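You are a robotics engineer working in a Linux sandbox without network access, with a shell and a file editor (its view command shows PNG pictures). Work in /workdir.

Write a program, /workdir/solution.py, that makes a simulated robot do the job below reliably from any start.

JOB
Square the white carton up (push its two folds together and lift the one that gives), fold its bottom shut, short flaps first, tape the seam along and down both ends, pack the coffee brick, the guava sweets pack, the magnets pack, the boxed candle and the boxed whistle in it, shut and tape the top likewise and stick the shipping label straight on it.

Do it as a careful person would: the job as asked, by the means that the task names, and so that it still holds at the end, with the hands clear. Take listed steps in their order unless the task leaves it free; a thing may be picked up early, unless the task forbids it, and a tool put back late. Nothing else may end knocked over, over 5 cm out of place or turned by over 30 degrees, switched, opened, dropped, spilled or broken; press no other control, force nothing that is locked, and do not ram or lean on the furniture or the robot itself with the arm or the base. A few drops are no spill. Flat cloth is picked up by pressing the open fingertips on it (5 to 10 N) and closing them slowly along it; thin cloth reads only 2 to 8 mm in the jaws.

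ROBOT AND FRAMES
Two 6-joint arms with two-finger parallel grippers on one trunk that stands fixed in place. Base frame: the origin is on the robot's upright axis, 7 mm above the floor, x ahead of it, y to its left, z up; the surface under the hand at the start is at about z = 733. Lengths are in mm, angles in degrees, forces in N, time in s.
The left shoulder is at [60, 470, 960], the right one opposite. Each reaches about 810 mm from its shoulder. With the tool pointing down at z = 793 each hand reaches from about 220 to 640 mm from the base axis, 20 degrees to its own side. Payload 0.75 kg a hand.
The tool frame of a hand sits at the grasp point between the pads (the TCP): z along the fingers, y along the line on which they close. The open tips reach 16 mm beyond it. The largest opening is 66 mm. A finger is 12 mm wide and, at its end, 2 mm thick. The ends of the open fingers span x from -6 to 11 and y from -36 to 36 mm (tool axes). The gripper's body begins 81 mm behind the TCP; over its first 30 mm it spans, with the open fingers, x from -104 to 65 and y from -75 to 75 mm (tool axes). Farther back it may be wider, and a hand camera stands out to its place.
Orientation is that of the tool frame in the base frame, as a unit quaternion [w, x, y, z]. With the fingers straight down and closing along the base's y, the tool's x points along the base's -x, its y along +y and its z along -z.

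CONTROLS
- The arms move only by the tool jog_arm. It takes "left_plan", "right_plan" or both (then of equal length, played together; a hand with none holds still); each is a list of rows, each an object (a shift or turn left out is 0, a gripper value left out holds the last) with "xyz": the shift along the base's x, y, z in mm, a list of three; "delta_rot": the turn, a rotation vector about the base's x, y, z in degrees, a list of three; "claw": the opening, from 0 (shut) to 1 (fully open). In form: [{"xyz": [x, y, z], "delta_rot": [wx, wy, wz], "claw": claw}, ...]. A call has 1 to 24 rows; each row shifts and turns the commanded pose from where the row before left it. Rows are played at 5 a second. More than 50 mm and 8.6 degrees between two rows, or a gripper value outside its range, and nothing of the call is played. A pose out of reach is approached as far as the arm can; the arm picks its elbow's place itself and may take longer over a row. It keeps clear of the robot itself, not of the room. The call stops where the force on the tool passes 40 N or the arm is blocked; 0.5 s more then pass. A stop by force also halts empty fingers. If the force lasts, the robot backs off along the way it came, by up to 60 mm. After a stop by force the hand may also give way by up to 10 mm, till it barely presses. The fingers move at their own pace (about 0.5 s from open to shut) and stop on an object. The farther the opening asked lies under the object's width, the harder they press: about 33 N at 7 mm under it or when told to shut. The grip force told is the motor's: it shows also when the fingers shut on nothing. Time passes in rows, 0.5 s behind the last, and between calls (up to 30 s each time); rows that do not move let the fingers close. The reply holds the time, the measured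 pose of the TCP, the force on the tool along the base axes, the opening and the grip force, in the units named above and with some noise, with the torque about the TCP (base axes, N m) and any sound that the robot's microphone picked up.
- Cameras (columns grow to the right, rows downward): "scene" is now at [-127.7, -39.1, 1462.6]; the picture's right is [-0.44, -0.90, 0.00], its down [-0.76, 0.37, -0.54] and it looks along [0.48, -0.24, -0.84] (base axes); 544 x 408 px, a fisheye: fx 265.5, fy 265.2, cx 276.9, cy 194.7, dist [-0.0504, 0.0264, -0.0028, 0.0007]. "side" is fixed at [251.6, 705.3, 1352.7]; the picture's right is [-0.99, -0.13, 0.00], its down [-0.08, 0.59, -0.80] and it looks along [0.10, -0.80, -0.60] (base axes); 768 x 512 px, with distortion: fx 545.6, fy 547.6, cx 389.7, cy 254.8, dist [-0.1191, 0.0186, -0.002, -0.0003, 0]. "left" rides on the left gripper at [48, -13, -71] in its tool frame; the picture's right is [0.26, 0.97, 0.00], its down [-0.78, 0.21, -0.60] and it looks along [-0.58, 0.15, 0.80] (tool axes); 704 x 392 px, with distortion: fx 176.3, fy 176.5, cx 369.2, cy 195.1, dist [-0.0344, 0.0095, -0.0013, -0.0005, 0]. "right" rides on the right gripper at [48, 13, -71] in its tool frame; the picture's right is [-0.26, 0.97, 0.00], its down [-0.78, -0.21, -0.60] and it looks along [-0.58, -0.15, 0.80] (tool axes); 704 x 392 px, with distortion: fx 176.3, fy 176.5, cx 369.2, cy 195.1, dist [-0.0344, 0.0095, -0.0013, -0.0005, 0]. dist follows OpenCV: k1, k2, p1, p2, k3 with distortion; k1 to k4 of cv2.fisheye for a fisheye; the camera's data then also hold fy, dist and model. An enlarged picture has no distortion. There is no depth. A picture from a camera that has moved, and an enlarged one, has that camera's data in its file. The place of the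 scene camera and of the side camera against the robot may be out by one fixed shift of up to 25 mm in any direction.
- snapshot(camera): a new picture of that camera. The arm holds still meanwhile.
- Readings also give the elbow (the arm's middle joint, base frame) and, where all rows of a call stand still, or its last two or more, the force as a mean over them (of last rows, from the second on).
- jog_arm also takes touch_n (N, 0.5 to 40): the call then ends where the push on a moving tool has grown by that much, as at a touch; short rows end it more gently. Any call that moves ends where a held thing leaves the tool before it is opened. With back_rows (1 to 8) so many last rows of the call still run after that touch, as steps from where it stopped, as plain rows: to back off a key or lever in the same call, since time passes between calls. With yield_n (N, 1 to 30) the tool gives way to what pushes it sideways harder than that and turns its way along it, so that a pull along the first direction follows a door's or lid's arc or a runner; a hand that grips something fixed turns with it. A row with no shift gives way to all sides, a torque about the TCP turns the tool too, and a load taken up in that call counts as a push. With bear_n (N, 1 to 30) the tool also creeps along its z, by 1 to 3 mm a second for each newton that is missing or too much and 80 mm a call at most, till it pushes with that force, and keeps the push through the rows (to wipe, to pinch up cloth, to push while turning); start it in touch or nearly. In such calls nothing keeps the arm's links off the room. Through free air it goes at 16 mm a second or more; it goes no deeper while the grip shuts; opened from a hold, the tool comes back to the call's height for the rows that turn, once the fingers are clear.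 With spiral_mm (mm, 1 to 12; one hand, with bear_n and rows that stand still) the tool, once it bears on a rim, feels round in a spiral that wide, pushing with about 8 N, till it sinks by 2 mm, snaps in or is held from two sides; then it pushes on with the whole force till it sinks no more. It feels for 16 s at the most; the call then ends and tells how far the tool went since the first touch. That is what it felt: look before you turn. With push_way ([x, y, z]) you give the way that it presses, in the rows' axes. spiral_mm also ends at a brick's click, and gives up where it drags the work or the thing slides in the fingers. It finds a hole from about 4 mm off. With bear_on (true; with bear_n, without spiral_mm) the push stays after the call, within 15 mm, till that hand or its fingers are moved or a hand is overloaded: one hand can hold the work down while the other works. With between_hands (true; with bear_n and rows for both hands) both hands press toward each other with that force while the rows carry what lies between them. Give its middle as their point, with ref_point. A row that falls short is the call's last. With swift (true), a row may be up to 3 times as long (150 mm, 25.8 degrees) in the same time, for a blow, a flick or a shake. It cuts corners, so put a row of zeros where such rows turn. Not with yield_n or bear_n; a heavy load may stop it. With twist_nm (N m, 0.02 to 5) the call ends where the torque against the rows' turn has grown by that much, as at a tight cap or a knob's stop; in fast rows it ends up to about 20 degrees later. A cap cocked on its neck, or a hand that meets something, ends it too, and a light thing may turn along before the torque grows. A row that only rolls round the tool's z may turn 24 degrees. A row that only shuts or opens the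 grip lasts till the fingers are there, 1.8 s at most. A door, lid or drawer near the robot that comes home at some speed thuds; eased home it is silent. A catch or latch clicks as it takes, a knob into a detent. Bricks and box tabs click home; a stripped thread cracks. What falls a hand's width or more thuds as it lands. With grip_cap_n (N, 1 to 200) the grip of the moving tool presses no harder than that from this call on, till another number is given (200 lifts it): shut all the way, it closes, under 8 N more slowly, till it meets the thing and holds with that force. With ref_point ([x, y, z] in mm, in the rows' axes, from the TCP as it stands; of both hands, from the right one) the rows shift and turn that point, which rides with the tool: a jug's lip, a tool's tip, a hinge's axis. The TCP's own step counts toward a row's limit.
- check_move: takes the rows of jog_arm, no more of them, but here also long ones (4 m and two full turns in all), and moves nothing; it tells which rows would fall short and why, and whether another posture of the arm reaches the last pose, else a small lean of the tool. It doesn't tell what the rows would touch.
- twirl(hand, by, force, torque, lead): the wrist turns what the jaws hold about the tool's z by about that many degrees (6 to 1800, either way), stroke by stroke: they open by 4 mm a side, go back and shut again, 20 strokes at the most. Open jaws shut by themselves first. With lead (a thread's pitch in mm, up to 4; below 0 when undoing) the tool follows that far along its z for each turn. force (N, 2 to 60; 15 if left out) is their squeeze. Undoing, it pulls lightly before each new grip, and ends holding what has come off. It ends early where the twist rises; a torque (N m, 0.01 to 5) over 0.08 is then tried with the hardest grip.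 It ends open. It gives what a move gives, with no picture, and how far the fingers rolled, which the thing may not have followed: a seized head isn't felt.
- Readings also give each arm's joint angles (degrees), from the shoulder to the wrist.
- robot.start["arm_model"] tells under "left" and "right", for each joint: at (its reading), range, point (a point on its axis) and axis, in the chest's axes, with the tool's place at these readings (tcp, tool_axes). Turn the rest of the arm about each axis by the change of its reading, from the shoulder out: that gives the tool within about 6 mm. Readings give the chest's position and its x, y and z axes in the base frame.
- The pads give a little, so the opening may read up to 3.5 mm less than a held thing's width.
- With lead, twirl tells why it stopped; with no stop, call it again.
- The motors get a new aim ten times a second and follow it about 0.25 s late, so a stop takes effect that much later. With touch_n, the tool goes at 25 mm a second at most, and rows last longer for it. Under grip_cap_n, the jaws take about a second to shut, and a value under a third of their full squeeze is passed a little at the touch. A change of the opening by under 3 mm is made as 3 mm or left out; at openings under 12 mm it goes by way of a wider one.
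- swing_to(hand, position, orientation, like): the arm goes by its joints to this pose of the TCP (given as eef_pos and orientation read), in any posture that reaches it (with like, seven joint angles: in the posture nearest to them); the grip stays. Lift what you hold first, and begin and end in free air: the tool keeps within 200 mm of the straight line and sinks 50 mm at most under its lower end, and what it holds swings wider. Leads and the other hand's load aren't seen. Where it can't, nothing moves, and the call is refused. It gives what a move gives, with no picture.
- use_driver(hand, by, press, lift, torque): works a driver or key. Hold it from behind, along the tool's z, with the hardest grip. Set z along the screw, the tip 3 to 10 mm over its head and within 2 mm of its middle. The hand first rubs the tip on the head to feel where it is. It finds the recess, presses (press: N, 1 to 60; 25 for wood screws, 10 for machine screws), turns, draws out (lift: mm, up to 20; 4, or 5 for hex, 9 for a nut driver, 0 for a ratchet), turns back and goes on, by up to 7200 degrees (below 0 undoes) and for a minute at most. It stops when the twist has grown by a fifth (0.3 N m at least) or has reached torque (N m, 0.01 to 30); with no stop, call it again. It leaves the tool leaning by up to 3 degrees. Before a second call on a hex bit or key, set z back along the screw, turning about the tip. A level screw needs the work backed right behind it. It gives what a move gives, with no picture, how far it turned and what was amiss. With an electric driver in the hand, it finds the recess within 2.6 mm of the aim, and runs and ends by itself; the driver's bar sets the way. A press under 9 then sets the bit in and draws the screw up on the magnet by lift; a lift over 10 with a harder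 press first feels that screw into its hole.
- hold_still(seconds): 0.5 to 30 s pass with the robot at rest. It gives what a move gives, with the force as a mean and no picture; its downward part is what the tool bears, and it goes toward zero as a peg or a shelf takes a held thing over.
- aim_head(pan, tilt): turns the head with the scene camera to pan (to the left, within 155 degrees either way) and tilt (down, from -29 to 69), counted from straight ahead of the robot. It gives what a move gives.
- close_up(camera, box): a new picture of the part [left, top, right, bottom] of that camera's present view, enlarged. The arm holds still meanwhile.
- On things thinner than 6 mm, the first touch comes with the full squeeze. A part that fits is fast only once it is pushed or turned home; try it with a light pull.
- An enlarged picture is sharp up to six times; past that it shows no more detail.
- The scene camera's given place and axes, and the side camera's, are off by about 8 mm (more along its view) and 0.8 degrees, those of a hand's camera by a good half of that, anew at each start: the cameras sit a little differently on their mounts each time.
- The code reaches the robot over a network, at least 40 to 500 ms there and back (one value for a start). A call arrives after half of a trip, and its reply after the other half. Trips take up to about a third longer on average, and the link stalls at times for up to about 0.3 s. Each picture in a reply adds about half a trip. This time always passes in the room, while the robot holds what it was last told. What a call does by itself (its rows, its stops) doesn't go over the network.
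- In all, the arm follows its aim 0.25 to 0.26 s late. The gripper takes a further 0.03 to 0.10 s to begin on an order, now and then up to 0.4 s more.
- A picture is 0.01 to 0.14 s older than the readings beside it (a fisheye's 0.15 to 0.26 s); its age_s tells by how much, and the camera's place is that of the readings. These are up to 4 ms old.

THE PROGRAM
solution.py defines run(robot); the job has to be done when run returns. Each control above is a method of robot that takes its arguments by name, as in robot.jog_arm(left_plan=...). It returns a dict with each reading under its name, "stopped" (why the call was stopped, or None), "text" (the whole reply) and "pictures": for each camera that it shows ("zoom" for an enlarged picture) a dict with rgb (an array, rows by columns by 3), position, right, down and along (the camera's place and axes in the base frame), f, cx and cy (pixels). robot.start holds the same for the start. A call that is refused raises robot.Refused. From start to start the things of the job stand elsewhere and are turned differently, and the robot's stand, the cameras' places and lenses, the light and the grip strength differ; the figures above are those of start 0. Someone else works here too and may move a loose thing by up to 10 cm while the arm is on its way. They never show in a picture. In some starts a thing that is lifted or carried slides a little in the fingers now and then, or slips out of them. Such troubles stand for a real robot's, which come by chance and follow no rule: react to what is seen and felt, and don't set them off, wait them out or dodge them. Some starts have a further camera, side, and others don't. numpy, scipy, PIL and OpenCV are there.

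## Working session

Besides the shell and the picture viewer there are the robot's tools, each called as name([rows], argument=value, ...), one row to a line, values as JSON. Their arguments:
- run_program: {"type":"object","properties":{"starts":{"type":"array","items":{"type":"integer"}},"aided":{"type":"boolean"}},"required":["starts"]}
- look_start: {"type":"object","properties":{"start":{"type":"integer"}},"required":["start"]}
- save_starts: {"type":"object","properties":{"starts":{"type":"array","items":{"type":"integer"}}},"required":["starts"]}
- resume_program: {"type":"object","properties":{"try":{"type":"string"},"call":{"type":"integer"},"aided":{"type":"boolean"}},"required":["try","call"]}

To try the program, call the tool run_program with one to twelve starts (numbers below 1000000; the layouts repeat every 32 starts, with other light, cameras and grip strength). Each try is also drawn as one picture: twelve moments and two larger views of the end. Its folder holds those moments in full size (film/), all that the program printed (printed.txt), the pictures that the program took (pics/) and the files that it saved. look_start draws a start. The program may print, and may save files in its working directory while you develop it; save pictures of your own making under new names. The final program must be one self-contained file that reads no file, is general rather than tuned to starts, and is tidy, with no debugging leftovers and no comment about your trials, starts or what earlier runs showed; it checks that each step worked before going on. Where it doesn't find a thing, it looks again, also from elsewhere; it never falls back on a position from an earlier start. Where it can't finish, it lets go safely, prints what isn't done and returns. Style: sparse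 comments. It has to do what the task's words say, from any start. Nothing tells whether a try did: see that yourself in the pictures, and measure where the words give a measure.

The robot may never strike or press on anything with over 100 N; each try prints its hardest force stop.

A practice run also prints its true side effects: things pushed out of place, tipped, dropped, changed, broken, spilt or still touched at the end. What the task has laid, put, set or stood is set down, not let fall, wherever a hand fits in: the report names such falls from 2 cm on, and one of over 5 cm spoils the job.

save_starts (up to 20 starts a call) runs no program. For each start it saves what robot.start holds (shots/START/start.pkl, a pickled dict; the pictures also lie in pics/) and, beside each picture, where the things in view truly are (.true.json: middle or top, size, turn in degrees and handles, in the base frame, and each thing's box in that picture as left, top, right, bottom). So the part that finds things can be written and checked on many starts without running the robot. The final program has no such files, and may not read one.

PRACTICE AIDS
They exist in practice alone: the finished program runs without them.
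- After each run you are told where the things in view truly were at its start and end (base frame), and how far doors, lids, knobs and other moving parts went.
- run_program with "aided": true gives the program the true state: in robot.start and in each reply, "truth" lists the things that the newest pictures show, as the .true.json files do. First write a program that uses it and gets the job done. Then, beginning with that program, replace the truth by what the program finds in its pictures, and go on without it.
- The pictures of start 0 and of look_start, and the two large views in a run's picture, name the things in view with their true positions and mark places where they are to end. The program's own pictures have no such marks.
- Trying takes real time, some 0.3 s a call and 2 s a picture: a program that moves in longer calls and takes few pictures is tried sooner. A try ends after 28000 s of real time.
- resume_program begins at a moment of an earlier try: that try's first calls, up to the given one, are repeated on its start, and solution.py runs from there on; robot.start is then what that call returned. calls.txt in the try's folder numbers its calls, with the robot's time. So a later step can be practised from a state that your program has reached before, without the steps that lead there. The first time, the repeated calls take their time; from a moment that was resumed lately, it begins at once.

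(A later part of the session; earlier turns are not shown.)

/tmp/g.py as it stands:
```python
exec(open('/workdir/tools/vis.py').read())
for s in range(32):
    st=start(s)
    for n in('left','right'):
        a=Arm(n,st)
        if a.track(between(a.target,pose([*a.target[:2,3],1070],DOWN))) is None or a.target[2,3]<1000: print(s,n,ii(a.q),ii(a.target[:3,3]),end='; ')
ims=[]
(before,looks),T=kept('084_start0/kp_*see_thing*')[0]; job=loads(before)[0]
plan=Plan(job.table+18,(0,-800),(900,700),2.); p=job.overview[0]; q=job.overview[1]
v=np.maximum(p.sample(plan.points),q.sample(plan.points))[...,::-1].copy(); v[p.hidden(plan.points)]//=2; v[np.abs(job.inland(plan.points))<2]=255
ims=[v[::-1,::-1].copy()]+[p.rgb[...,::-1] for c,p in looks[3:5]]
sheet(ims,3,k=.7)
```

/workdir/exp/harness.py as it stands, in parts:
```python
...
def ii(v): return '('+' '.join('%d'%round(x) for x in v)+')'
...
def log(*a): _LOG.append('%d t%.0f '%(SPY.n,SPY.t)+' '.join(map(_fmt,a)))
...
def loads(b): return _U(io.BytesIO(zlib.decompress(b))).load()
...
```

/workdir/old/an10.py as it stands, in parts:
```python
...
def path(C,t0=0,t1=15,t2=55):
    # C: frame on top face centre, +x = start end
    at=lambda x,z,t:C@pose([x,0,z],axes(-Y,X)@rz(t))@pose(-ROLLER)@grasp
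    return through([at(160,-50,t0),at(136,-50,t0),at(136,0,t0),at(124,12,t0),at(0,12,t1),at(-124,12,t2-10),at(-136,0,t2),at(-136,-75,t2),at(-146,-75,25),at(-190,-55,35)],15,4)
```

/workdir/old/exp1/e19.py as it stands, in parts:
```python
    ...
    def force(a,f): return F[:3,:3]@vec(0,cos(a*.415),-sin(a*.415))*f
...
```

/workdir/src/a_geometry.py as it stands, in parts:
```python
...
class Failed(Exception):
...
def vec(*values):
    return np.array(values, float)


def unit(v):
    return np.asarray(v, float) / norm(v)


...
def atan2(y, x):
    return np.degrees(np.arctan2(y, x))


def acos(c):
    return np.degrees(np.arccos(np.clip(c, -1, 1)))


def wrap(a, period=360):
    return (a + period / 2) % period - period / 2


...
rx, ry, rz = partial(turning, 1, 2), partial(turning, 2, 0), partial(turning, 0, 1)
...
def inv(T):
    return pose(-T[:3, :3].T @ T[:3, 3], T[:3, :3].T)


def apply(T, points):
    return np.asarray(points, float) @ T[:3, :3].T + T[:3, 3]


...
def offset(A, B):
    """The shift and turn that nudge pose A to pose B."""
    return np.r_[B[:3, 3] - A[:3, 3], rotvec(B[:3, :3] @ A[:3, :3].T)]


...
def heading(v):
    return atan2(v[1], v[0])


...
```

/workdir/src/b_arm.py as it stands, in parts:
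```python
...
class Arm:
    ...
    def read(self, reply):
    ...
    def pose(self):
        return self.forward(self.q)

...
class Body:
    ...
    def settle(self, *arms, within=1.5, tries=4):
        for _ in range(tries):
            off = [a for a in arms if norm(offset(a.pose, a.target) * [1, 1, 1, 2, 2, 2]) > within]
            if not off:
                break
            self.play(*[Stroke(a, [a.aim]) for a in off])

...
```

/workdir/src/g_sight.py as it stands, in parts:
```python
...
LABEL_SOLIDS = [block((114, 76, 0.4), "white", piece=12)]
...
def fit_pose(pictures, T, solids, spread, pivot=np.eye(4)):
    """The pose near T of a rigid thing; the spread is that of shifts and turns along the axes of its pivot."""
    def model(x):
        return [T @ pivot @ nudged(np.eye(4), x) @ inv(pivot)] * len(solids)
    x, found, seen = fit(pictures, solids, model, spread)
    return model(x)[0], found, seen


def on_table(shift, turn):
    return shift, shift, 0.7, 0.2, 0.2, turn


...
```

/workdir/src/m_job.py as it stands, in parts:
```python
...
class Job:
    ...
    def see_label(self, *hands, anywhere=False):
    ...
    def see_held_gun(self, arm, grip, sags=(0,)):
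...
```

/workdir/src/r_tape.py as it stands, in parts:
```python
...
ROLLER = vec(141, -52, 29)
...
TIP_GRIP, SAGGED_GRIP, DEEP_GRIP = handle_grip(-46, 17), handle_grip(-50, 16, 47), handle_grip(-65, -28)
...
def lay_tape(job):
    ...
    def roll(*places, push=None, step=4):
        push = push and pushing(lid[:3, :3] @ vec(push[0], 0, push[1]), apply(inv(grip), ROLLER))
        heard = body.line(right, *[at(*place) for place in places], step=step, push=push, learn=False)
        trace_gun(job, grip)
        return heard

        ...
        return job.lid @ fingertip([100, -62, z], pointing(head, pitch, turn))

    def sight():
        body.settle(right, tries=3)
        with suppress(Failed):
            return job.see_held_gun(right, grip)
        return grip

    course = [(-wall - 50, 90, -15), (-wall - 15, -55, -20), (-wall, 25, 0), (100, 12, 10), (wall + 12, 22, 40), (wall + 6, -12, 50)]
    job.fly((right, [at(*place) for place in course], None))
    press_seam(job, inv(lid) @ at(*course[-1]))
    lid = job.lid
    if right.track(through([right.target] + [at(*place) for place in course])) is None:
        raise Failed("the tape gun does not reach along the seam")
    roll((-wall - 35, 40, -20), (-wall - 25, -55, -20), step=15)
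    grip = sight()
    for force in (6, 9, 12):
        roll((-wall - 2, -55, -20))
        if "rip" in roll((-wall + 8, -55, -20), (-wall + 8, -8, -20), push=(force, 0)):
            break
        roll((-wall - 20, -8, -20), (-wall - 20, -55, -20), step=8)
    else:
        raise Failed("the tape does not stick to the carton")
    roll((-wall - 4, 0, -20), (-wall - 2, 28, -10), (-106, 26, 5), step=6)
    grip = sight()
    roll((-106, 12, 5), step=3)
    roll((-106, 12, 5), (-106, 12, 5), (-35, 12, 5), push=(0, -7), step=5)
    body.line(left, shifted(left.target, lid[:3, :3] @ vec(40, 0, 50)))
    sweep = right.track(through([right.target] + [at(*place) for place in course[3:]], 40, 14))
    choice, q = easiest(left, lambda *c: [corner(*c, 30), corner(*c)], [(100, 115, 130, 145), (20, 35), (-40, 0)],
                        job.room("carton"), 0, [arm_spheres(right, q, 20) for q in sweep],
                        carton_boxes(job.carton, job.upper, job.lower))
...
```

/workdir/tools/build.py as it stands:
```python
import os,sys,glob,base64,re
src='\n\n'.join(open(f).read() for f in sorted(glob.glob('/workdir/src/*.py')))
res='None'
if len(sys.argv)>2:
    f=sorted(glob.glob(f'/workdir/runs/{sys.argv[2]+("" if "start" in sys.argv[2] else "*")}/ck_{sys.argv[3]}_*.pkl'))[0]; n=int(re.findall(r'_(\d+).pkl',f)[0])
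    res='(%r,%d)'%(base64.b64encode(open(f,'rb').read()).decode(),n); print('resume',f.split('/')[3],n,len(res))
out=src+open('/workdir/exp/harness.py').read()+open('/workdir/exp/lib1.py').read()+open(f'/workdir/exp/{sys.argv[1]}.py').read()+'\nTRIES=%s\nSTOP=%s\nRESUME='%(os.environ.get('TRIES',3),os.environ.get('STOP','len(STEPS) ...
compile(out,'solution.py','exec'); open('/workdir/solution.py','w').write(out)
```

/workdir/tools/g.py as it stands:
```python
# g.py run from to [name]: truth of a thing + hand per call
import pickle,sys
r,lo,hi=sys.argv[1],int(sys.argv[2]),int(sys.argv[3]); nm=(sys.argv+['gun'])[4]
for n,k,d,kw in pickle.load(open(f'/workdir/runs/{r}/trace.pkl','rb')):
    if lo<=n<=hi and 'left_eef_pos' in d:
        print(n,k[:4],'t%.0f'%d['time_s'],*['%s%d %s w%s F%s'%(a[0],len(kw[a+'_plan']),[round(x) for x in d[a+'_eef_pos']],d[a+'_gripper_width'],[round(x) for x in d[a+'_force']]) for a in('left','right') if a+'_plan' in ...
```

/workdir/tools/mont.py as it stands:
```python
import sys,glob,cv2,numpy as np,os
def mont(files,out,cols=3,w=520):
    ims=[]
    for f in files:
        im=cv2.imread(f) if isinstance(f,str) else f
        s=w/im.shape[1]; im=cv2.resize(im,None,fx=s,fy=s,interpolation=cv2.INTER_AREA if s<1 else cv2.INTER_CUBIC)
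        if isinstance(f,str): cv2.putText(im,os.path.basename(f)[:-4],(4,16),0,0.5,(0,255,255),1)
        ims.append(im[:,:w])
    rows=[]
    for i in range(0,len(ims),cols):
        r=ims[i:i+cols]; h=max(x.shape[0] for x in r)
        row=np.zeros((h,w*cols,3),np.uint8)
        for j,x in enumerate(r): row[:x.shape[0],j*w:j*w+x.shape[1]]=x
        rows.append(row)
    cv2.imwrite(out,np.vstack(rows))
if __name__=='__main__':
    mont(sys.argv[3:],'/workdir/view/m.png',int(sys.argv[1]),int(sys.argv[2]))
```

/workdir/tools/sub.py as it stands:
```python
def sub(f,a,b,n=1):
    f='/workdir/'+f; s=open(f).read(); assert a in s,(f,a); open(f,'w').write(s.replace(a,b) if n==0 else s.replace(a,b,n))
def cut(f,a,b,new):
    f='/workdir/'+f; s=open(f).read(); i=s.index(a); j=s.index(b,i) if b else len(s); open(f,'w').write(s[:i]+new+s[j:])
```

```bash
cd /workdir && python3 - <<'E'
exec(open('tools/sub.py').read())
f='src/r_tape.py'
cut(f,'''    for force in (6, 9, 12):''','''    roll((-wall - 4, 0, -20)''','''    for force in (8, 11, 14):
        roll((-wall - 2, -55, -20))
        if "rip" in roll(*[(-wall + 8, -55, -20)] * 4, (-wall + 8, -22, -20), push=(force, 0)):
            break
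        roll((-wall - 20, -22, -20), (-wall - 20, -55, -20), step=8)
    else:
        raise Failed("the tape does not stick to the carton")
    roll((-wall + 8, -8, -20), push=(force, 0))
''')
E
sed -n '/^def between/,/^def from_above/p' src/a_geometry.py | head -20; python3 tools/g.py 098_start76 524 532; python3 tools/build.py e2 095_start76 passed
```

```text
def between(A, B, step=25.0, turn=5.0):
    d = offset(A, B)
    n = int(max(norm(d[:3]) / step, norm(d[3:]) / turn)) + 1
    return [nudged(A, d * (i + 1) / n) for i in range(n)]


def through(poses, step=25.0, turn=5.0):
    return [T for A, B in zip(poses, poses[1:]) for T in between(A, B, step, turn)]


def box_corners(size):
    return np.array(list(itertools.product((-0.5, 0.5), repeat=3))) * size
524 jog_ t862 l4 [438, -9, 969] w0.0 F[-2, 1, -3] ([377, 1, 1148], -76.0, 89) 
525 jog_ t868 r24 [546, -234, 1353] w12.4 F[8, 4, -3] ([550, -299, 1327], -59.0, 147) 
526 jog_ t873 r24 [479, -480, 1065] w12.4 F[7, -3, -4] ([513, -495, 1142], 7.0, 61) 
527 jog_ t876 r12 [312, -642, 974] w12.2 F[5, -6, -5] ([393, -627, 1008], 15.0, 26) 
528 jog_ t882 r22 [307, -647, 791] w12.4 F[1, 0, -1] ([390, -626, 826], 14.0, 19) 
529 jog_ t887 r24 [236, -645, 768] w12.4 F[3, -3, -6] ([316, -622, 806], 13.0, 11) 
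530 jog_ t888 r1 [235, -645, 768] w12.4 F[4, -4, -6] ([316, -622, 806], 13.0, 11) 
531 jog_ t893 r17 [234, -645, 770] w43.6 F[1, -3, -2] ([310, -619, 777], 10.0, 0) 
532 jog_ t896 r11 [312, -644, 972] w43.6 F[-4, 4, -2] ([310, -619, 777], 10.0, 0) 
resume 095_start76 473 30268
```

resume_program(try="095_start76", call=473, aided=true)

```text
start 76: the program ran to its end; ended at 922 s after 71 calls; force stops 0; side effects: none; picture: runs/099_start76/film.png
truly, at the start (base frame, mm): white carton middle [340.0, -211.0, 750.0], turned -110.0 degrees; coffee brick middle [266.0, 66.0, 766.0], turned -103.0 degrees; white carton inside top [298.0, -196.0, 836.0], turned -110.0 degrees; guava sweets pack middle [370.0, 64.0, 763.0], turned 152.0 degrees; magnets pack middle [504.0, 181.0, 760.0], turned -166.0 degrees; boxed candle middle [518.0, 39.0, 767.0], turned 136.0 degrees; boxed whistle middle [536.0, -272.0, 765.0], turned -9.0 degrees; shipping label middle [441.0, -425.0, 823.0], turned -114.0 degrees; label feeder middle [465.0, -435.0, 785.0], turned -114.0 degrees; white carton back top flap middle [371.0, -403.0, 760.0], turned to 0.0 degrees (shut 90.0, open 0.0); white carton front top flap middle [429.0, -243.0, 750.0], turned to 0.0 degrees (shut 90.0, open 0.0); white carton back wall middle [282.0, -371.0, 760.0], turned to 178.0 degrees (shut 90.0, open 0.0); white carton left top flap middle [437.0, -209.0, 757.0], turned to 0.0 degrees (shut 90.0, open 0.0); white carton left bottom flap middle [268.0, -147.0, 757.0], turned to 0.0 degrees (shut 90.0, open 0.0); white carton left wall middle [352.0, -178.0, 757.0], turned to 2.0 degrees (shut 90.0, open 0.0); white carton front bottom flap middle [252.0, -179.0, 750.0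], turned to 0.0 degrees (shut 90.0, open 0.0)
truly, at the end (base frame, mm): white carton middle [325.0, -152.0, 884.0], turned -72.0 degrees; coffee brick middle [342.0, 326.0, 766.0], turned 164.0 degrees; white carton inside top [408.0, -125.0, 929.0], turned -72.0 degrees; guava sweets pack middle [568.0, 264.0, 763.0], turned -16.0 degrees; magnets pack middle [584.0, -91.0, 760.0], turned 90.0 degrees; boxed candle middle [460.0, 318.0, 767.0], turned 165.0 degrees; boxed whistle middle [536.0, -272.0, 765.0], turned -9.0 degrees; shipping label middle [440.0, -426.0, 823.0], turned -113.0 degrees; white carton left wall middle [371.0, -12.0, 884.0], turned to 87.7 degrees (shut 90.0, open 0.0); white carton left bottom flap middle [383.0, -54.0, 931.0], turned to 90.0 degrees (shut 90.0, open 0.0); white carton right wall middle [447.0, -244.0, 884.0], turned to 87.7 degrees (shut 90.0, open 0.0); white carton right bottom flap middle [435.0, -202.0, 931.0], turned to 90.0 degrees (shut 90.0, open 0.0); white carton back bottom flap middle [451.0, -118.0, 935.0], turned to 90.3 degrees (shut 90.0, open 0.0); white carton front bottom flap middle [366.0, -139.0, 935.0], turned to 90.2 degrees (shut 90.0, open 0.0); white carton left top flap middle [371.0, -12.0, 795.0], turned to 0.0 degrees (shut 90.0, open 0.0); white carton right top flap middle [447.0, -244.0, 795.0], turned to -0.0 degrees (shut 90.0, open 0.0)
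truly, parts that move: white carton back top flap turns from 90 (shut) to 0 (open) degrees: 0 at the start, 0 to 1.3 on the way, 0.6 at the end; white carton front top flap turns from 90 (shut) to 0 (open) degrees: 0 at the start, 0 to 0 on the way, 0 at the end; white carton back wall turns from 90 (shut) to 0 (open) degrees: 178 at the start, 92.3 to 178 on the way, 92.3 at the end; white carton left top flap turns from 90 (shut) to 0 (open) degrees: 0 at the start, 0 to 0 on the way, 0 at the end; white carton left bottom flap turns from 90 (shut) to 0 (open) degrees: 0 at the start, 0 to 90 on the way, 90 at the end; white carton left wall turns from 90 (shut) to 0 (open) degrees: 2 at the start, 2 to 87.7 on the way, 87.7 at the end; white carton front bottom flap turns from 90 (shut) to 0 (open) degrees: 0 at the start, 0 to 90.3 on the way, 90.2 at the end; white carton back bottom flap turns from 90 (shut) to 0 (open) degrees: 46.1 at the start, 46.1 to 90.3 on the way, 90.3 at the end
```

```bash
cd /workdir && grep -vE "easiest|see_" runs/099_start76/log.txt | cut -c1-130 | sed -E 's/ t[0-9]+//' | head -50; sed -n '/CHECKPOINT tape2/,/^696/p' runs/094_start78/log.txt | grep -v see_thing | cut -c1-200 | sed -E 's/ t[0-9]+//' | head -40; cat src/t_label.py
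```

```text
480 deep 12.40 (1 1 3)
496 aim (-161 0 -55) read (-161 -1 -56) true (-156 19 -61) F (0 0 -1) 12.40 (1 1 -1)
498 aim (-138 0 -55) read (-137 -2 -57) true (-139 -3 -59) F (-1 0 0) 12.40 (1 0 -1)
499 aim (-128 0 -22) read (-118 1 -22) true (-135 9 -30) F (-4 -1 -10) 14.20 (1 0 -1)
500 aim (-156 0 -55) read (-159 -1 -56) true (-168 7 -60) F (-1 0 -2) 12.50 (1 0 -1)
501 aim (-138 0 -55) read (-135 -2 -56) true (-143 5 -59) F (-3 -6 -8) 12.50 (1 0 -1)
502 aim (-128 0 -22) read (-114 1 -22) true (-135 8 -33) F (-5 -2 -10) 15.10 (1 0 -1)
503 aim (-156 0 -55) read (-157 -2 -55) true (-165 7 -59) F (0 -1 -1) 12.50 (0 0 -1)
504 aim (-138 0 -55) read (-140 0 -58) true (-147 6 -62) F (-2 -7 -8) 12.50 (0 0 -1)
505 TEXT ['heard: rip']
505 aim (-128 0 -22) read (-108 1 -20) true (-136 6 -36) F (-5 -1 -10) 16.60 (0 0 -1)
506 aim (-128 0 -8) read (-108 0 -5) true (-135 5 -21) F (-6 0 -10) 16.60 (0 0 -1)
508 aim (-106 0 26) read (-104 -2 27) true (-112 7 27) F (-2 5 -6) 12.60 (0 0 -1)
513 aim (-106 0 12) read (-109 2 12) true (-105 1 11) F (-2 -1 0) 12.60 (0 0 -1)
514 TEXT ['heard: rip, rip, rip']
514 aim (-35 0 12) read (-42 1 12) true (-40 -1 11) F (-4 3 6) 12.50 (0 0 -1)
519 TEXT ['heard: rip, rip, rip, rip']
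520 TEXT ['heard: rip']
520 aim (120 0 12) read (111 2 12) true (112 -2 11) F (-6 4 3) 12.60 (0 0 -1)
522 aim (142 -5 -12) read (140 -1 -14) true (145 -9 -18) F (-9 6 -4) 12.60 (0 0 -1)
523 aim (136 -5 -18) read (130 -3 -27) true (137 -6 -35) F (5 -1 -4) 12.80 (0 0 -1)
524 TEXT ['heard: rip']
524 aim (133 -5 -18) read (128 -2 -28) true (137 -2 -36) F (10 -4 -3) 13.00 (0 0 -1)
525 aim (131 -5 -42) read (126 -2 -43) true (137 0 -52) F (4 -1 -1) 13.30 (0 0 -1)
526 TEXT ['heard: rip']
526 aim (128 -5 -42) read (124 -1 -44) true (137 1 -53) F (6 -2 -2) 13.60 (0 0 -1)
527 aim (126 -5 -42) read (125 -1 -45) true (136 1 -55) F (10 -5 -5) 13.70 (0 0 -1)
528 TEXT ['heard: snap']
528 aim (126 -5 -42) read (125 1 -50) true (140 6 -58) F (15 -6 -5) 13.90 (-1 0 -1)
529 aim (161 -5 70) read (160 -2 62) true (171 5 62) F (4 -2 -5) 12.70 (-1 0 -1)
544 tape (41 42 42 42 41 38 0 0 37 37) (23 26 32 37 40 40 0 0 45 45) (41 43 45 50 -5 0 48 48 0 0)
544 END real 246
619 CHECKPOINT tape2 real 1476
619 plan slide [('right', 10, ((350, -80, np.float64(106.53827520057823)), 0, 0, -10))]
624 see_carton 54/74 at (362 -139 107) err (1 0 0 1) skew -0 (90 90 90 90) W88 B[90? 90? 90 90?] T[90 90 90 90]
631 see_carton 51/69 at (353 -83 107) err (1 0 0 1) skew -1 (90 90 90 90) W88 B[90? 90? 90? 90] T[90 90 90 90]
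631 plan label (353 -83 107) 12.00 (0, 30, 90)
635 see_label 44/46 (-1 -0 2; -0.2)
642 TEXT ['stopped in row 2 (right hand): the force on the tool passed its limit at 40 N (the readings are from after the stop); the commanded pose is now the measured one']
642 TROUBLE a move was stopped in row 2 (right hand): the force on the tool passed its limit at 40 N (the readings are from after the stop); the commanded pose is now the measured one stick_labe
646 see_carton 62/73 at (353 -82 107) err (1 1 1 0) skew -1 (90 58 90 89) W88 B[90? 90? 90 90] T[90? 90 90 90]
650 see_carton 64/73 at (353 -83 107) err (-1 9 1 0) skew -1 (91 59 90 89) W88 B[90? 90? 90? 90?] T[90? 90 90? 90?]
651 see_label 32/34 (-2 1 2; -0.5)
652 see_gun 128/142 (0 -0 -0; 0.4)
652 plan label (353 -83 107) 12.00 (0, 30, -90)
655 see_label 45/46 (-2 0 2; -0.1)
662 see_carton 56/74 at (353 -82 107) err (1 0 0 0) skew -1 (91 55 90 89) W88 B[90? 90? 90 90?] T[90? 90 90 90]
670 see_held_label 28/33 grip (-60 5 8) {'name': 'shipping label', 'centre': [365.8, -256.1, 916.0], 'size': [76.0, 114.0, 0.0], 'yaw': 16.7, 'tilt': 43, 'foot_top_z': [881.0, 953.0]}
675 laid  [-0.7 37.1  7.9] yaw -0 tilt 1 [-0.1 18.9] tips (564 -110 243) (-46 37 13) F (0 -1 -1) (-3 -1 8) 0.00 {}
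675 easiest left (55,) 13.77 (62 26 90 13 29 -20) 
692 done  [-3.9 37.  -1.1] yaw -0 tilt 0 [-0.1  0.9] tips (-48 36 22) (-148 34 83) F (0 2 -4) (-1 0 -4) 8.10 {}
695 see_stuck_label 0/0! FAILED
695 TROUBLE the label is not to be seen stick_label:2604>see_stuck_label:1460
697 see_carton 64/74 at (353 -84 107) err (0 5 1 1) skew -1 (91 58 91 89) W88 B[90? 90? 90? 90?] T[90? 90 90? 90?]
698 see_carton 56/73 at (353 -84 107) err (0 5 1 1) skew -1 (91 55 90 89) W88 B[90? 90? 90? 90?] T[90? 90 90? 90?]
699 see_gun 129/142 (0 -0 -0; 0.4)
699 easiest left (55,) 13.76 (63 27 90 12 30 -19) 
712 done  [-2.7 36.6 -1.1] yaw -0 tilt 0 [-0.1  0.9] tips (-46 37 24) (-372 176 240) F (0 0 -4) (2 -1 -3) 66.00 {}
715 see_stuck_label 0/0! FAILED
715 TROUBLE the label is not to be seen stick_label:2604>see_stuck_label:1460
717 see_carton 64/73 at (353 -83 107) err (0 5 1 1) skew -1 (91 59 90 89) W88 B[90? 90? 90? 90?] T[90? 90 90? 90?]
718 see_carton 63/73 at (353 -83 107) err (0 5 1 1) skew -1 (91 52 90 88) W88 B[90? 90? 90? 90?] T[90? 90 90? 90?]
719 see_gun 127/142 (0 -0 -0; 0.4)
719 easiest left (55,) 13.76 (63 27 90 12 30 -19) 
731 done  [-3.2 36.6 -1.1] yaw -0 tilt 0 [-0.1  0.9] tips (-48 36 24) (-373 175 240) F (0 0 -4) (0 -1 -2) 66.00 {}
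734 see_stuck_label 0/0! FAILED
734 TROUBLE the label is not to be seen stick_label:2604>see_stuck_label:1460
736 see_carton 64/73 at (352 -84 107) err (0 5 1 1) skew -1 (90 55 90 88) W88 B[90? 90? 90? 90?] T[90? 90 90? 90?]
737 see_carton 63/73 at (352 -84 107) err (0 5 1 1) skew -1 (90 54 90 88) W88 B[90? 90? 90? 90?] T[90? 90 90? 90?]
738 see_gun 129/142 (0 -0 -0; 0.4)
738 easiest left (55,) 13.76 (63 27 90 12 29 -18) 
750 done  [-2.2 37.3 -0.1] yaw -1 tilt 0 [-0.1  0.9] tips (-48 36 24) (-371 177 240) F (1 1 -3) (1 0 -2) 66.00 {}
# ---------------------------------------------------------------- the label

LABEL_SPOT = vec(0, 36, 0)
LABEL_PINCH = vec(-44, 0, 0)
LABEL_DROOP = 37
LABEL_CHOICES = (0, 10, -10), (22, 30), (90, -90)


def label_pinch(label, head, pitch, roll):
    """The way to the label's overhanging end, and the way on which it peels off."""
    grip = label @ fingertip(LABEL_PINCH, pointing(head, pitch, roll))
    return [backed(grip, 35), grip, shifted(backed(grip, 45), 75 * Z)]


def dab(lid, x, z, lean):
    return lid @ fingertip(LABEL_SPOT + [x, 0, z], pointing(180, lean))


def dabs(lid, lean):
    return [dab(lid, x, z, lean) for x, z in ((45, 40), (45, 0), (-48, 0), (-48, 30))]


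def way_to_label(job, place):
    """Score, choice and joints of the best pinch from which the label gets onto the carton at this place."""
    (left, right), lid = job.body.arms, moved_to(job.lid, place)
    boxes = job.room("carton", "label") + carton_boxes(moved_to(job.carton, place), job.upper, job.lower)
    ways = []
    for score, choice, q in ranked(right, partial(label_pinch, job.label), LABEL_CHOICES, boxes, 30):
        laid = [label_pinch(lid @ pose(LABEL_SPOT + by), *choice)[1] for by in ((16, 0, 100), (0, 0, 0), (-160, 0, 100))]
        if right.joints(laid, np.sign(q[4])) is not None and entry(left, dabs(shifted(lid, vec(12, -25, 0)), 45)) is not None:
            ways.append((min(score, 12) - abs(choice[0]) / 3 - distance_from(job.carton, place) / 100, choice, q))
    return max(ways, key=lambda way: way[0], default=(-99, None, None))


def take_label(job):
    body, (left, right) = job.body, job.body.arms
    x, y, head = place_of(job.carton)
    places = [(x, y, head)] + [(job.places["packing"][0] + 15, y, head) for y in range(-80, 131, 30)]
    bring(job, slide_carton, max(places, key=lambda place: way_to_label(job, place)[0]), 25)
    job.park(left)
    _, choice, q = way_to_label(job, place_of(job.carton))
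    log("plan label", ii(place_of(job.carton)), _, choice)
    job.fly((right, q, 30))
    before, grip, off = label_pinch(job.see_label(right), *choice)
    body.line(right, before)
    body.settle(right)
    body.line(right, grip, step=6)
    body.settle(right)
    body.grip(right, 0, grip_cap_n=200)
    job.label_grip = inv(job.label) @ grip
    right.held = np.c_[apply(inv(job.label_grip), [(-15, 0, -15), (15, 0, -35)]), (42, 42)]
    body.line(right, off, step=5, learn=False)


def over_spot(job, back, height):
    return job.lid @ pose(LABEL_SPOT + [back, 0, height]) @ job.label_grip


def lay_label(job):
    """The label's free end meets the lid first; the hand keeps hold of the other."""
    body, right, at = job.body, job.body.right, partial(over_spot, job)
    job.see_carton()
    job.fly((right, [at(-160, 100), at(16, 100), at(0, 5), at(-50, 10)], None))
    body.settle(right)
    if not succeeds(job.see_held_label) and succeeds(job.see_label):
        job.label_grip = None
        raise Failed("the label stayed on its feeder")
    body.line(right, at(16, 100), at(16, 80), step=10)
    body.settle(right)
    job.label_laid, right.held = True, Arm.held
    body.line(right, at(16, 55), at(9, 40), at(3, 20), at(0, 7), step=4, learn=False)
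    trace_label(job, "laid")


def press_label(job):
    """In dabs, since wiping would drag the carton along."""
    body, (left, right) = job.body, job.body.arms
    (lean,), q = easiest(left, partial(dabs, job.lid), [(45, 55, 65)], job.room("carton"), 44)
    at = partial(dab, job.lid, lean=lean)

    def press(x):
        body.line(left, shifted(left.target, 12 * Z), at(x, 12), at(x, 0), step=7, learn=False)
        body.play(stroke(left, [at(x, 0)] * 2, push=pushing(-8 * Z)))

    job.fly((left, q, 44))
    press(45)
    press(22)
    if not right.opening:
        body.line(right, over_spot(job, 0, 9), learn=False)
        body.grip(right, 8)
        body.line(right, over_spot(job, -32, 10), step=4, learn=False)
        body.line(right, over_spot(job, -100, 80))
    for x in (0, -24, -48):
        press(x)
    body.line(left, at(-48, 30))
    trace_label(job, "done")
```

```bash
cd /workdir && cat > tools/skew.py <<'E'
exec(open('/workdir/tools/load.py').read())
import re
def tg(g,guess):
    c,h=np.array(g['centre']),np.array(g['handles'][0]); M=Rotation.align_vectors([c-h,guess],[[93,17,0],[0,0,1]],weights=[1e4,1])[0].as_matrix()
    ax=unit(c-h); Ms=[Rotation.from_rotvec(np.radians(a)*ax).as_matrix()@M for a in np.arange(-30,30,.25)]
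    return min(Ms,key=lambda M:abs(wrap(heading(M[:,0])-g['yaw'],360))+.05*abs(acos(M[2,2])-g['tilt']))
for pat in sys.argv[1:]:
  for d in sorted(glob.glob('/workdir/runs/'+pat+'*')):
    out=[]; h=''; tr={n:r for n,k,r,kw in pickle.load(open(d+'/trace.pkl','rb'))}
    for l in open(d+'/log.txt'):
        if 'TEXT' in l and 'heard' in l: h='r'*l.count('rip')+'S'*l.count('snap')
        m=re.search(r'aim \((.*?)\) read \((.*?)\) (\S+) \((.*?)\) F \((.*?)\) ([\d.]+) \((.*?)\)',l)
        if m:
            T={t['name']:t for t in tr[int(l.split()[0])].get('truth',[])}
            if m[1].startswith('-128 0') and 'red tape gun' in T and 'white carton' in T:
                K=rz(135+wrap(T['white carton']['yaw']-135,180)); M=K.T@tg(T['red tape gun'],K[:,1])
                out.append('L%d,s%d,t%d,y%s%s'%(atan2(M[0,0],-M[2,0]),atan2(M[0,2],M[1,2]),atan2(M[2,2],M[1,2]),m[4].split()[1],h or '-'))
            h=''
    if out: print(d[-11:],*out[:12])
print(T['red tape gun'] if 'red tape gun' in T else '')
E
python3 tools/skew.py 092_start71 092_start69 093_start80 094 098 099
```

```text
092_start71 L17,s-4,t1,y8rr L16,s-5,t0,y7rr L17,s-3,t-1,y-6rr
092_start69 L17,s-6,t0,y10r L19,s-6,t1,y9rr L18,s-3,t0,y5rrr
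093_start80 L16,s0,t0,y2rrr L16,s-2,t0,y-1rrrrSS
094_start76 L16,s-12,t2,y14- L14,s-12,t3,y18- L14,s-11,t5,y23- L16,s-3,t1,y4- L15,s-7,t0,y1rr L17,s-6,t3,y8- L16,s-12,t2,y9- L15,s-12,t4,y14-
094_start78 L16,s-5,t0,y6rrr L17,s-1,t0,y-3rrr
094_start79 L16,s-2,t0,y6rr L17,s-2,t0,y-4rrr
094_start84 L16,s-6,t0,y4rr L17,s0,t0,y1rrrS
094_start85 L19,s-6,t0,y4rrr L17,s-5,t-2,y-4rr
094_start87 L17,s0,t0,y-1rrr
094_start88 L15,s-4,t1,y9rrr L16,s-1,t0,y3rrrS
094_start89 L17,s0,t0,y-2rr L16,s0,t0,y0rrrrSS
098_start76 L18,s-1,t0,y-4r
099_start76 L17,s-11,t2,y9- L16,s-10,t1,y8- L15,s-9,t1,y6r L15,s-8,t1,y5-
{'name': 'red tape gun', 'centre': [367.0, 3.0, 1146.0], 'size': [307.0, 125.0, 58.0], 'yaw': -88.0, 'tilt': 88, 'foot_top_z': [985.0, 1307.0], 'handles': [[362.0, 32.0, 1236.0]]}
```

```bash
cd /workdir && sed -e "s/if m\[1\].startswith('-128 0') and/if (m[1].startswith('-128 0') or m[1] in ('120 0 12','142 -5 -12','136 -5 -18') or m[1].endswith('-42') and not out[-1].startswith('@-42')) and/" -e "s/out.append('L%d,s%d,t%d,y%s%s'%(atan2(M\[0,0\],-M\[2,0\]),atan2(M\[0,2\],M\[1,2\]),atan2(M\[2,2\],M\[1,2\]),/out.append('@%s:s%d,t%d,y%s%s'%(m[1].split()[2],atan2(M[0,2],M[1,2]),atan2(M[2,2],M[1,2]),/" -e "s/^        m=re.search/        if 'see_held_gun' in l and 'slid' in l and float(l.split()[-1])<19: out.append('[%s]'%l.split('slid (')[1].split()[3])\n        m=re.search/" -e 's/out\[:12\]/out[:14]/' -e '$d' tools/skew.py > tools/skew2.py; python3 tools/skew2.py 094 098 099 | sed 's/_start//'
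```

```text
09476 [-5] @-8:s-12,t2,y14- @-8:s-12,t3,y18- @-8:s-11,t5,y23- [0] @-8:s-3,t1,y4- @-8:s-7,t0,y1rr [4] @12:s0,t0,y0r @-12:s-1,t0,y-6- @-18:s5,t-1,y6- [-4] @-8:s-6,t3,y8- @-8:s-12,t2,y9-
09478 [0] @-8:s-5,t0,y6rrr [3] @12:s-2,t0,y3r @-12:s-2,t2,y-3- @-18:s-2,t2,y-4r @-42:s-1,t1,y0rr [-4] @-8:s-1,t0,y-3rrr [0] @12:s0,t0,y6r @-12:s0,t0,y5- @-18:s0,t0,y3r @-42:s-1,t1,y2r
09479 [1] @-8:s-2,t0,y6rr [1] @12:s0,t0,y5r @-12:s-1,t2,y-1- @-18:s0,t1,y1- @-42:s1,t1,y8- [0] @-8:s-2,t0,y-4rrr [1] @12:s1,t0,y8r @-12:s0,t0,y3- @-18:s0,t2,y2r @-42:s0,t1,y3-
09484 [0] @-8:s-6,t0,y4rr [4] @12:s-3,t0,y5r @-12:s-2,t2,y0- @-18:s1,t-2,y4- @-42:s8,t-1,y26- [-1] @-8:s0,t0,y1rrrS [1] @12:s0,t0,y5r @-12:s-1,t0,y-2- @-18:s0,t0,y-1- @-42:s5,t0,y14-
09485 [0] @-8:s-6,t0,y4rrr [4] @12:s0,t0,y6r @-12:s-2,t1,y0- @-18:s-2,t1,y-2r @-42:s0,t-1,y0- [0] @-8:s-5,t-2,y-4rr [0] @12:s-1,t0,y9r @-12:s0,t-1,y1- @-18:s-3,t2,y-2r @-42:s-3,t2,y-1rr
09487 [1] @-8:s0,t0,y-1rrr [0] @12:s-1,t1,y0r @-12:s-1,t1,y-4- @-18:s0,t0,y-1r @-42:s2,t0,y3-
09488 [0] @-8:s-4,t1,y9rrr [4] @12:s-2,t0,y5rrrr @-12:s-4,t3,y-3- @-18:s-1,t0,y-2- @-42:s2,t0,y10- [-1] @-8:s-1,t0,y3rrrS [-1] @12:s0,t1,y10rrrr @-12:s0,t0,y1- @-18:s0,t0,y0r @-42:s0,t0,y1-
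09489 [5] @-8:s0,t0,y-2rr [-1] @12:s-1,t0,y7r @-12:s-3,t3,y1- @-18:s0,t0,y-2- @-42:s0,t1,y0r [5] @-8:s0,t0,y0rrrrSS [-2] @12:s0,t0,y6r @-12:s0,t-1,y1- @-18:s0,t0,y0- @-42:s0,t0,y1r
09876 [-4] @-8:s-1,t0,y-4r [0] @12:s0,t0,y-1r @-12:s-2,t2,y-7- @-18:s0,t0,y-4r @-42:s0,t0,y-6r
09976 [-4] @-22:s-11,t2,y9- @-22:s-10,t1,y8- @-22:s-9,t1,y6r @-8:s-8,t1,y5- [8] @12:s-1,t0,y-2r @-12:s-3,t1,y-9- @-18:s0,t-1,y-6- @-42:s1,t0,y0-
```

```bash
cd /workdir && python3 - <<'E'
exec(open('tools/sub.py').read())
f='src/r_tape.py'
cut(f,'''    def sight():''','''    course = ''','''    def sight():
        """Under a load the handle rocks about its length, so that turn is not made up for."""
        body.settle(right, tries=3)
        with suppress(Failed):
            seen = job.see_held_gun(right, grip)
            return pose(ROLLER, rx(1 - offset(DEEP_GRIP, seen)[3])) @ pose(-ROLLER) @ seen
        return grip

''')
cut(f,'''    grip = sight()
    for force in''','''        if "rip" in''','''    for force in (7, 9, 12):
        grip = sight()
        roll((-wall - 2, -55, -20))
''')
sub(f,"roll((-wall - 20, -22, -20), (-wall - 20, -55, -20), step=8)","roll((-wall - 25, -22, -20), (-wall - 25, -55, -20), step=8)")
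E
python3 tools/g.py 094_start78 636 644 label; python3 tools/mont.py 2 500 runs/094_start78/o_0635_*.jpg runs/094_start78/o_0650_0.jpg runs/094_start78/o_0695_0.jpg
```

```text
636 jog_ t1266 r2 [605, -280, 843] w29.7 F[5, 4, -5] ([701, -309, 820], -99.0, 0) 
637 jog_ t1267 r2 [604, -281, 842] w29.7 F[2, 1, -4] ([701, -309, 820], -99.0, 0) 
638 jog_ t1268 r2 [604, -280, 842] w29.7 F[-1, 0, -3] ([701, -309, 820], -99.0, 0) 
639 jog_ t1270 r2 [604, -279, 844] w29.7 F[0, -1, -3] ([701, -309, 820], -99.0, 0) 
640 jog_ t1270 r2 [606, -278, 846] w29.7 F[-1, 0, -3] ([701, -309, 820], -99.0, 0) 
641 jog_ t1272 r7 [635, -278, 840] w29.9 F[-34, -7, 15] ([703, -308, 820], -100.0, 0) 
642 jog_ t1274 r2 [635, -277, 840] w29.7 F[-14, -2, 8] ([704, -308, 821], -100.0, 0) in row 2 (
643 hold t1275 ([704, -308, 824], -100.0, 0) 
644 jog_ t1277 r3 [635, -277, 841] w41.4 F[0, 1, 1] ([704, -308, 820], -100.0, 0) 
```

View /workdir/view/m.png

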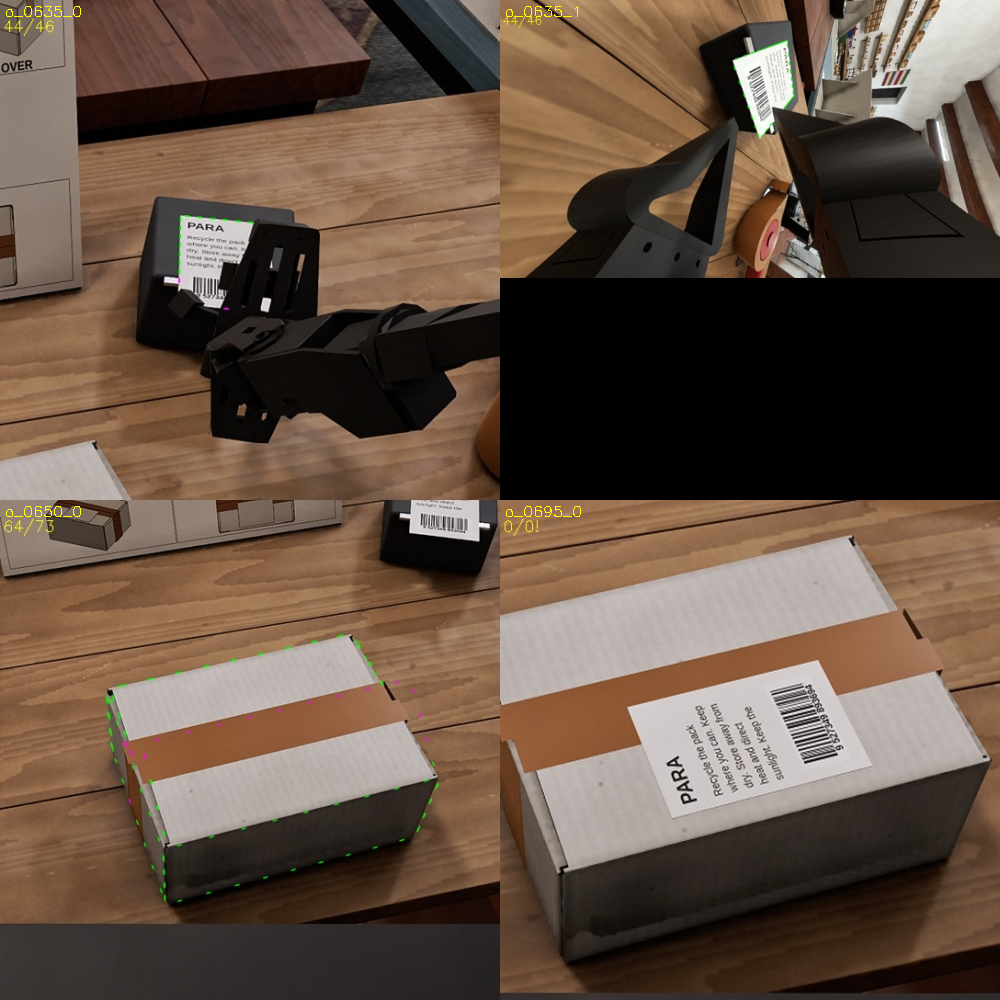

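```bash
cd /workdir && cat > tools/lab.py <<'E'
exec(open('/workdir/tools/load.py').read())
for pat in sys.argv[1:]:
  for f in sorted(glob.glob('/workdir/runs/'+pat+'*/kp_*see_label.pkl')):
    SPY=None
    try: (before,looks),T=loads(open(f,'rb').read()); job,m,a,k=loads(before)
    except Exception as e: continue
    if not a: continue
    n0=int(f.split('kp_')[1][:4]); R=job.body.right; out=[]
    pics=[p for c,p in looks]
    for (c,p) in looks: p.balanced=np.float32(p.rgb*job.body.balance[c])
    Lb=fit_pose(pics,job.label,LABEL_SOLIDS,on_table(14,10))[0]
    for n,kk,d,kw in pickle.load(open(os.path.dirname(f)+'/trace.pkl','rb')):
        if n0<n<n0+12 and kk=='jog_arm':
            R.read(d); t=[t['centre'] for t in d.get('truth',[]) if t['name']=='shipping label']
            P=apply(inv(Lb)@R.pose,[3,0,16])
            if P[0]>-62: out.append('%s F%s%s'%(ii(P),ii(R.force[::2]),ii(vec(*t[0])[::2]-T['shipping label']['centre'][::2]) if t and 'shipping label' in T else ''))
            if R.width<5 or d['stopped']: break
    print(f[14:25],n0,*out[:3])
E
python3 tools/lab.py 093 094; ls runs/094_start78/film | head -20 | tr '\n' ' '; python3 - <<'E'
import json
for t in json.load(open('/workdir/shots/23/pics/000_scene.true.json')):
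    if 'label' in t['name']: print(t)
E
```

```text
00_0s.png 01_55s.png 02_90s.png 03_150s.png 04_236s.png 05_367s.png 06_511s.png 07_707s.png 08_878s.png 09_1084s.png 10_1271s.png 11_1506s.png Traceback (most recent call last):
  File "/workdir/tools/lab.py", line 12, in <module>
    for n,kk,d,kw in pickle.load(open(os.path.dirname(f)+'/trace.pkl','rb')):
                                      ^^
NameError: name 'os' is not defined. Did you forget to import 'os'?
Traceback (most recent call last):
  File "<stdin>", line 3, in <module>
TypeError: string indices must be integers, not 'str'
```

```bash
cd /workdir && sed -i '1a import os' tools/lab.py && python3 tools/lab.py 092 093 094; grep -o '"name": "label feeder"[^}]*' <(tr -d '\n' < shots/23/pics/000_scene.true.json | tr -s ' ') | cut -c1-200; python3 - <<'E'
import cv2
a=cv2.imread('/workdir/runs/094_start78/o_0651_0.jpg'); b=cv2.imread('/workdir/runs/094_start78/o_0635_1.jpg')[0:220,260:480]
import numpy as np
cv2.imwrite('/workdir/view/m.png',np.hstack([cv2.resize(a,(500,500)),cv2.rotate(cv2.resize(b,(500,500),interpolation=cv2.INTER_CUBIC),cv2.ROTATE_90_COUNTERCLOCKWISE)]))
E
```

```text
092_start67 569 (-46 -1 0) F(-5 2)(7 1) (-45 0 0) F(-5 3)(7 1) (-43 1 2) F(-10 11)(8 5)
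092_start68 589 (-45 -2 3) F(-6 3)(-1 0) (-44 -1 1) F(-6 3)(-1 0) (-43 1 1) F(-4 3)(-1 0)
092_start71 734 (-43 3 7) F(-4 2)(-8 0) (-43 2 2) F(-3 3)(-8 0) (-42 3 3) F(1 2)(-8 0)
092_start73 638 (-43 -1 1) F(-6 2)(0 1) (-42 0 1) F(-3 3)(0 1) (-43 0 0) F(-1 2)(0 1)
092_start74 638 (-42 2 7) F(-7 2)(6 2) (-42 3 6) F(2 2)(6 2) (-42 2 3) F(2 2)(6 2)
092_start75 643 (-45 1 1) F(-5 2)(-5 0) (-44 0 0) F(-5 3)(-5 0) (-42 1 4) F(-12 13)(-4 5)
093_start77 801 (-45 -1 0) F(-4 3)(3 -2) (-44 0 2) F(-10 11)(3 1)
093_start80 704 (-43 -1 0) F(-6 3)(-6 -1) (-43 -1 0) F(-10 10)(-4 1)
093_start81 618 (-44 -1 0) F(-5 3)(-2 0) (-43 -1 2) F(-14 13)(-1 2)
093_start82 892 (-44 -1 0) F(-4 2)(-4 1) (-43 -1 2) F(-10 10)(-3 5)
093_start83 535 (-44 0 0) F(-6 3)(-1 2) (-41 -1 8) F(-11 11)(0 8)
093_start86 754 (-45 0 -1) F(-5 2)(-2 -2) (-44 0 -1) F(-6 2)(-2 -2) (-44 0 1) F(-13 9)(-2 0)
094_start78 635 (-46 5 12) F(-34 15)(6 1) (-45 6 12) F(-14 8)(8 2)
094_start78 655 (-44 1 5) F(-4 2)(4 1) (-44 0 0) F(-5 3)(4 1) (-40 0 11) F(-7 11)(6 9)
094_start79 610 (-44 0 1) F(-5 3)(-2 1) (-43 0 3) F(-12 11)(-2 5)
094_start84 604 (-43 -1 0) F(-5 3)(-1 2) (-42 -1 1) F(-11 10)(0 5)
094_start85 622 (-46 4 9) F(-4 3)(-8 0) (-43 2 3) F(-5 4)(-8 0) (-43 2 2) F(1 1)(-8 0)
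094_start88 680 (-49 -3 -6) F(-6 3)(-1 0) (-45 -2 -3) F(-5 3)(-1 0) (-45 -2 -2) F(-4 3)(-1 0)
094_start89 595 (-46 -3 0) F(-4 3)(-6 -1) (-43 -2 0) F(-4 2)(-6 -1) (-42 -2 -1) F(-4 3)(-6 -1)
```

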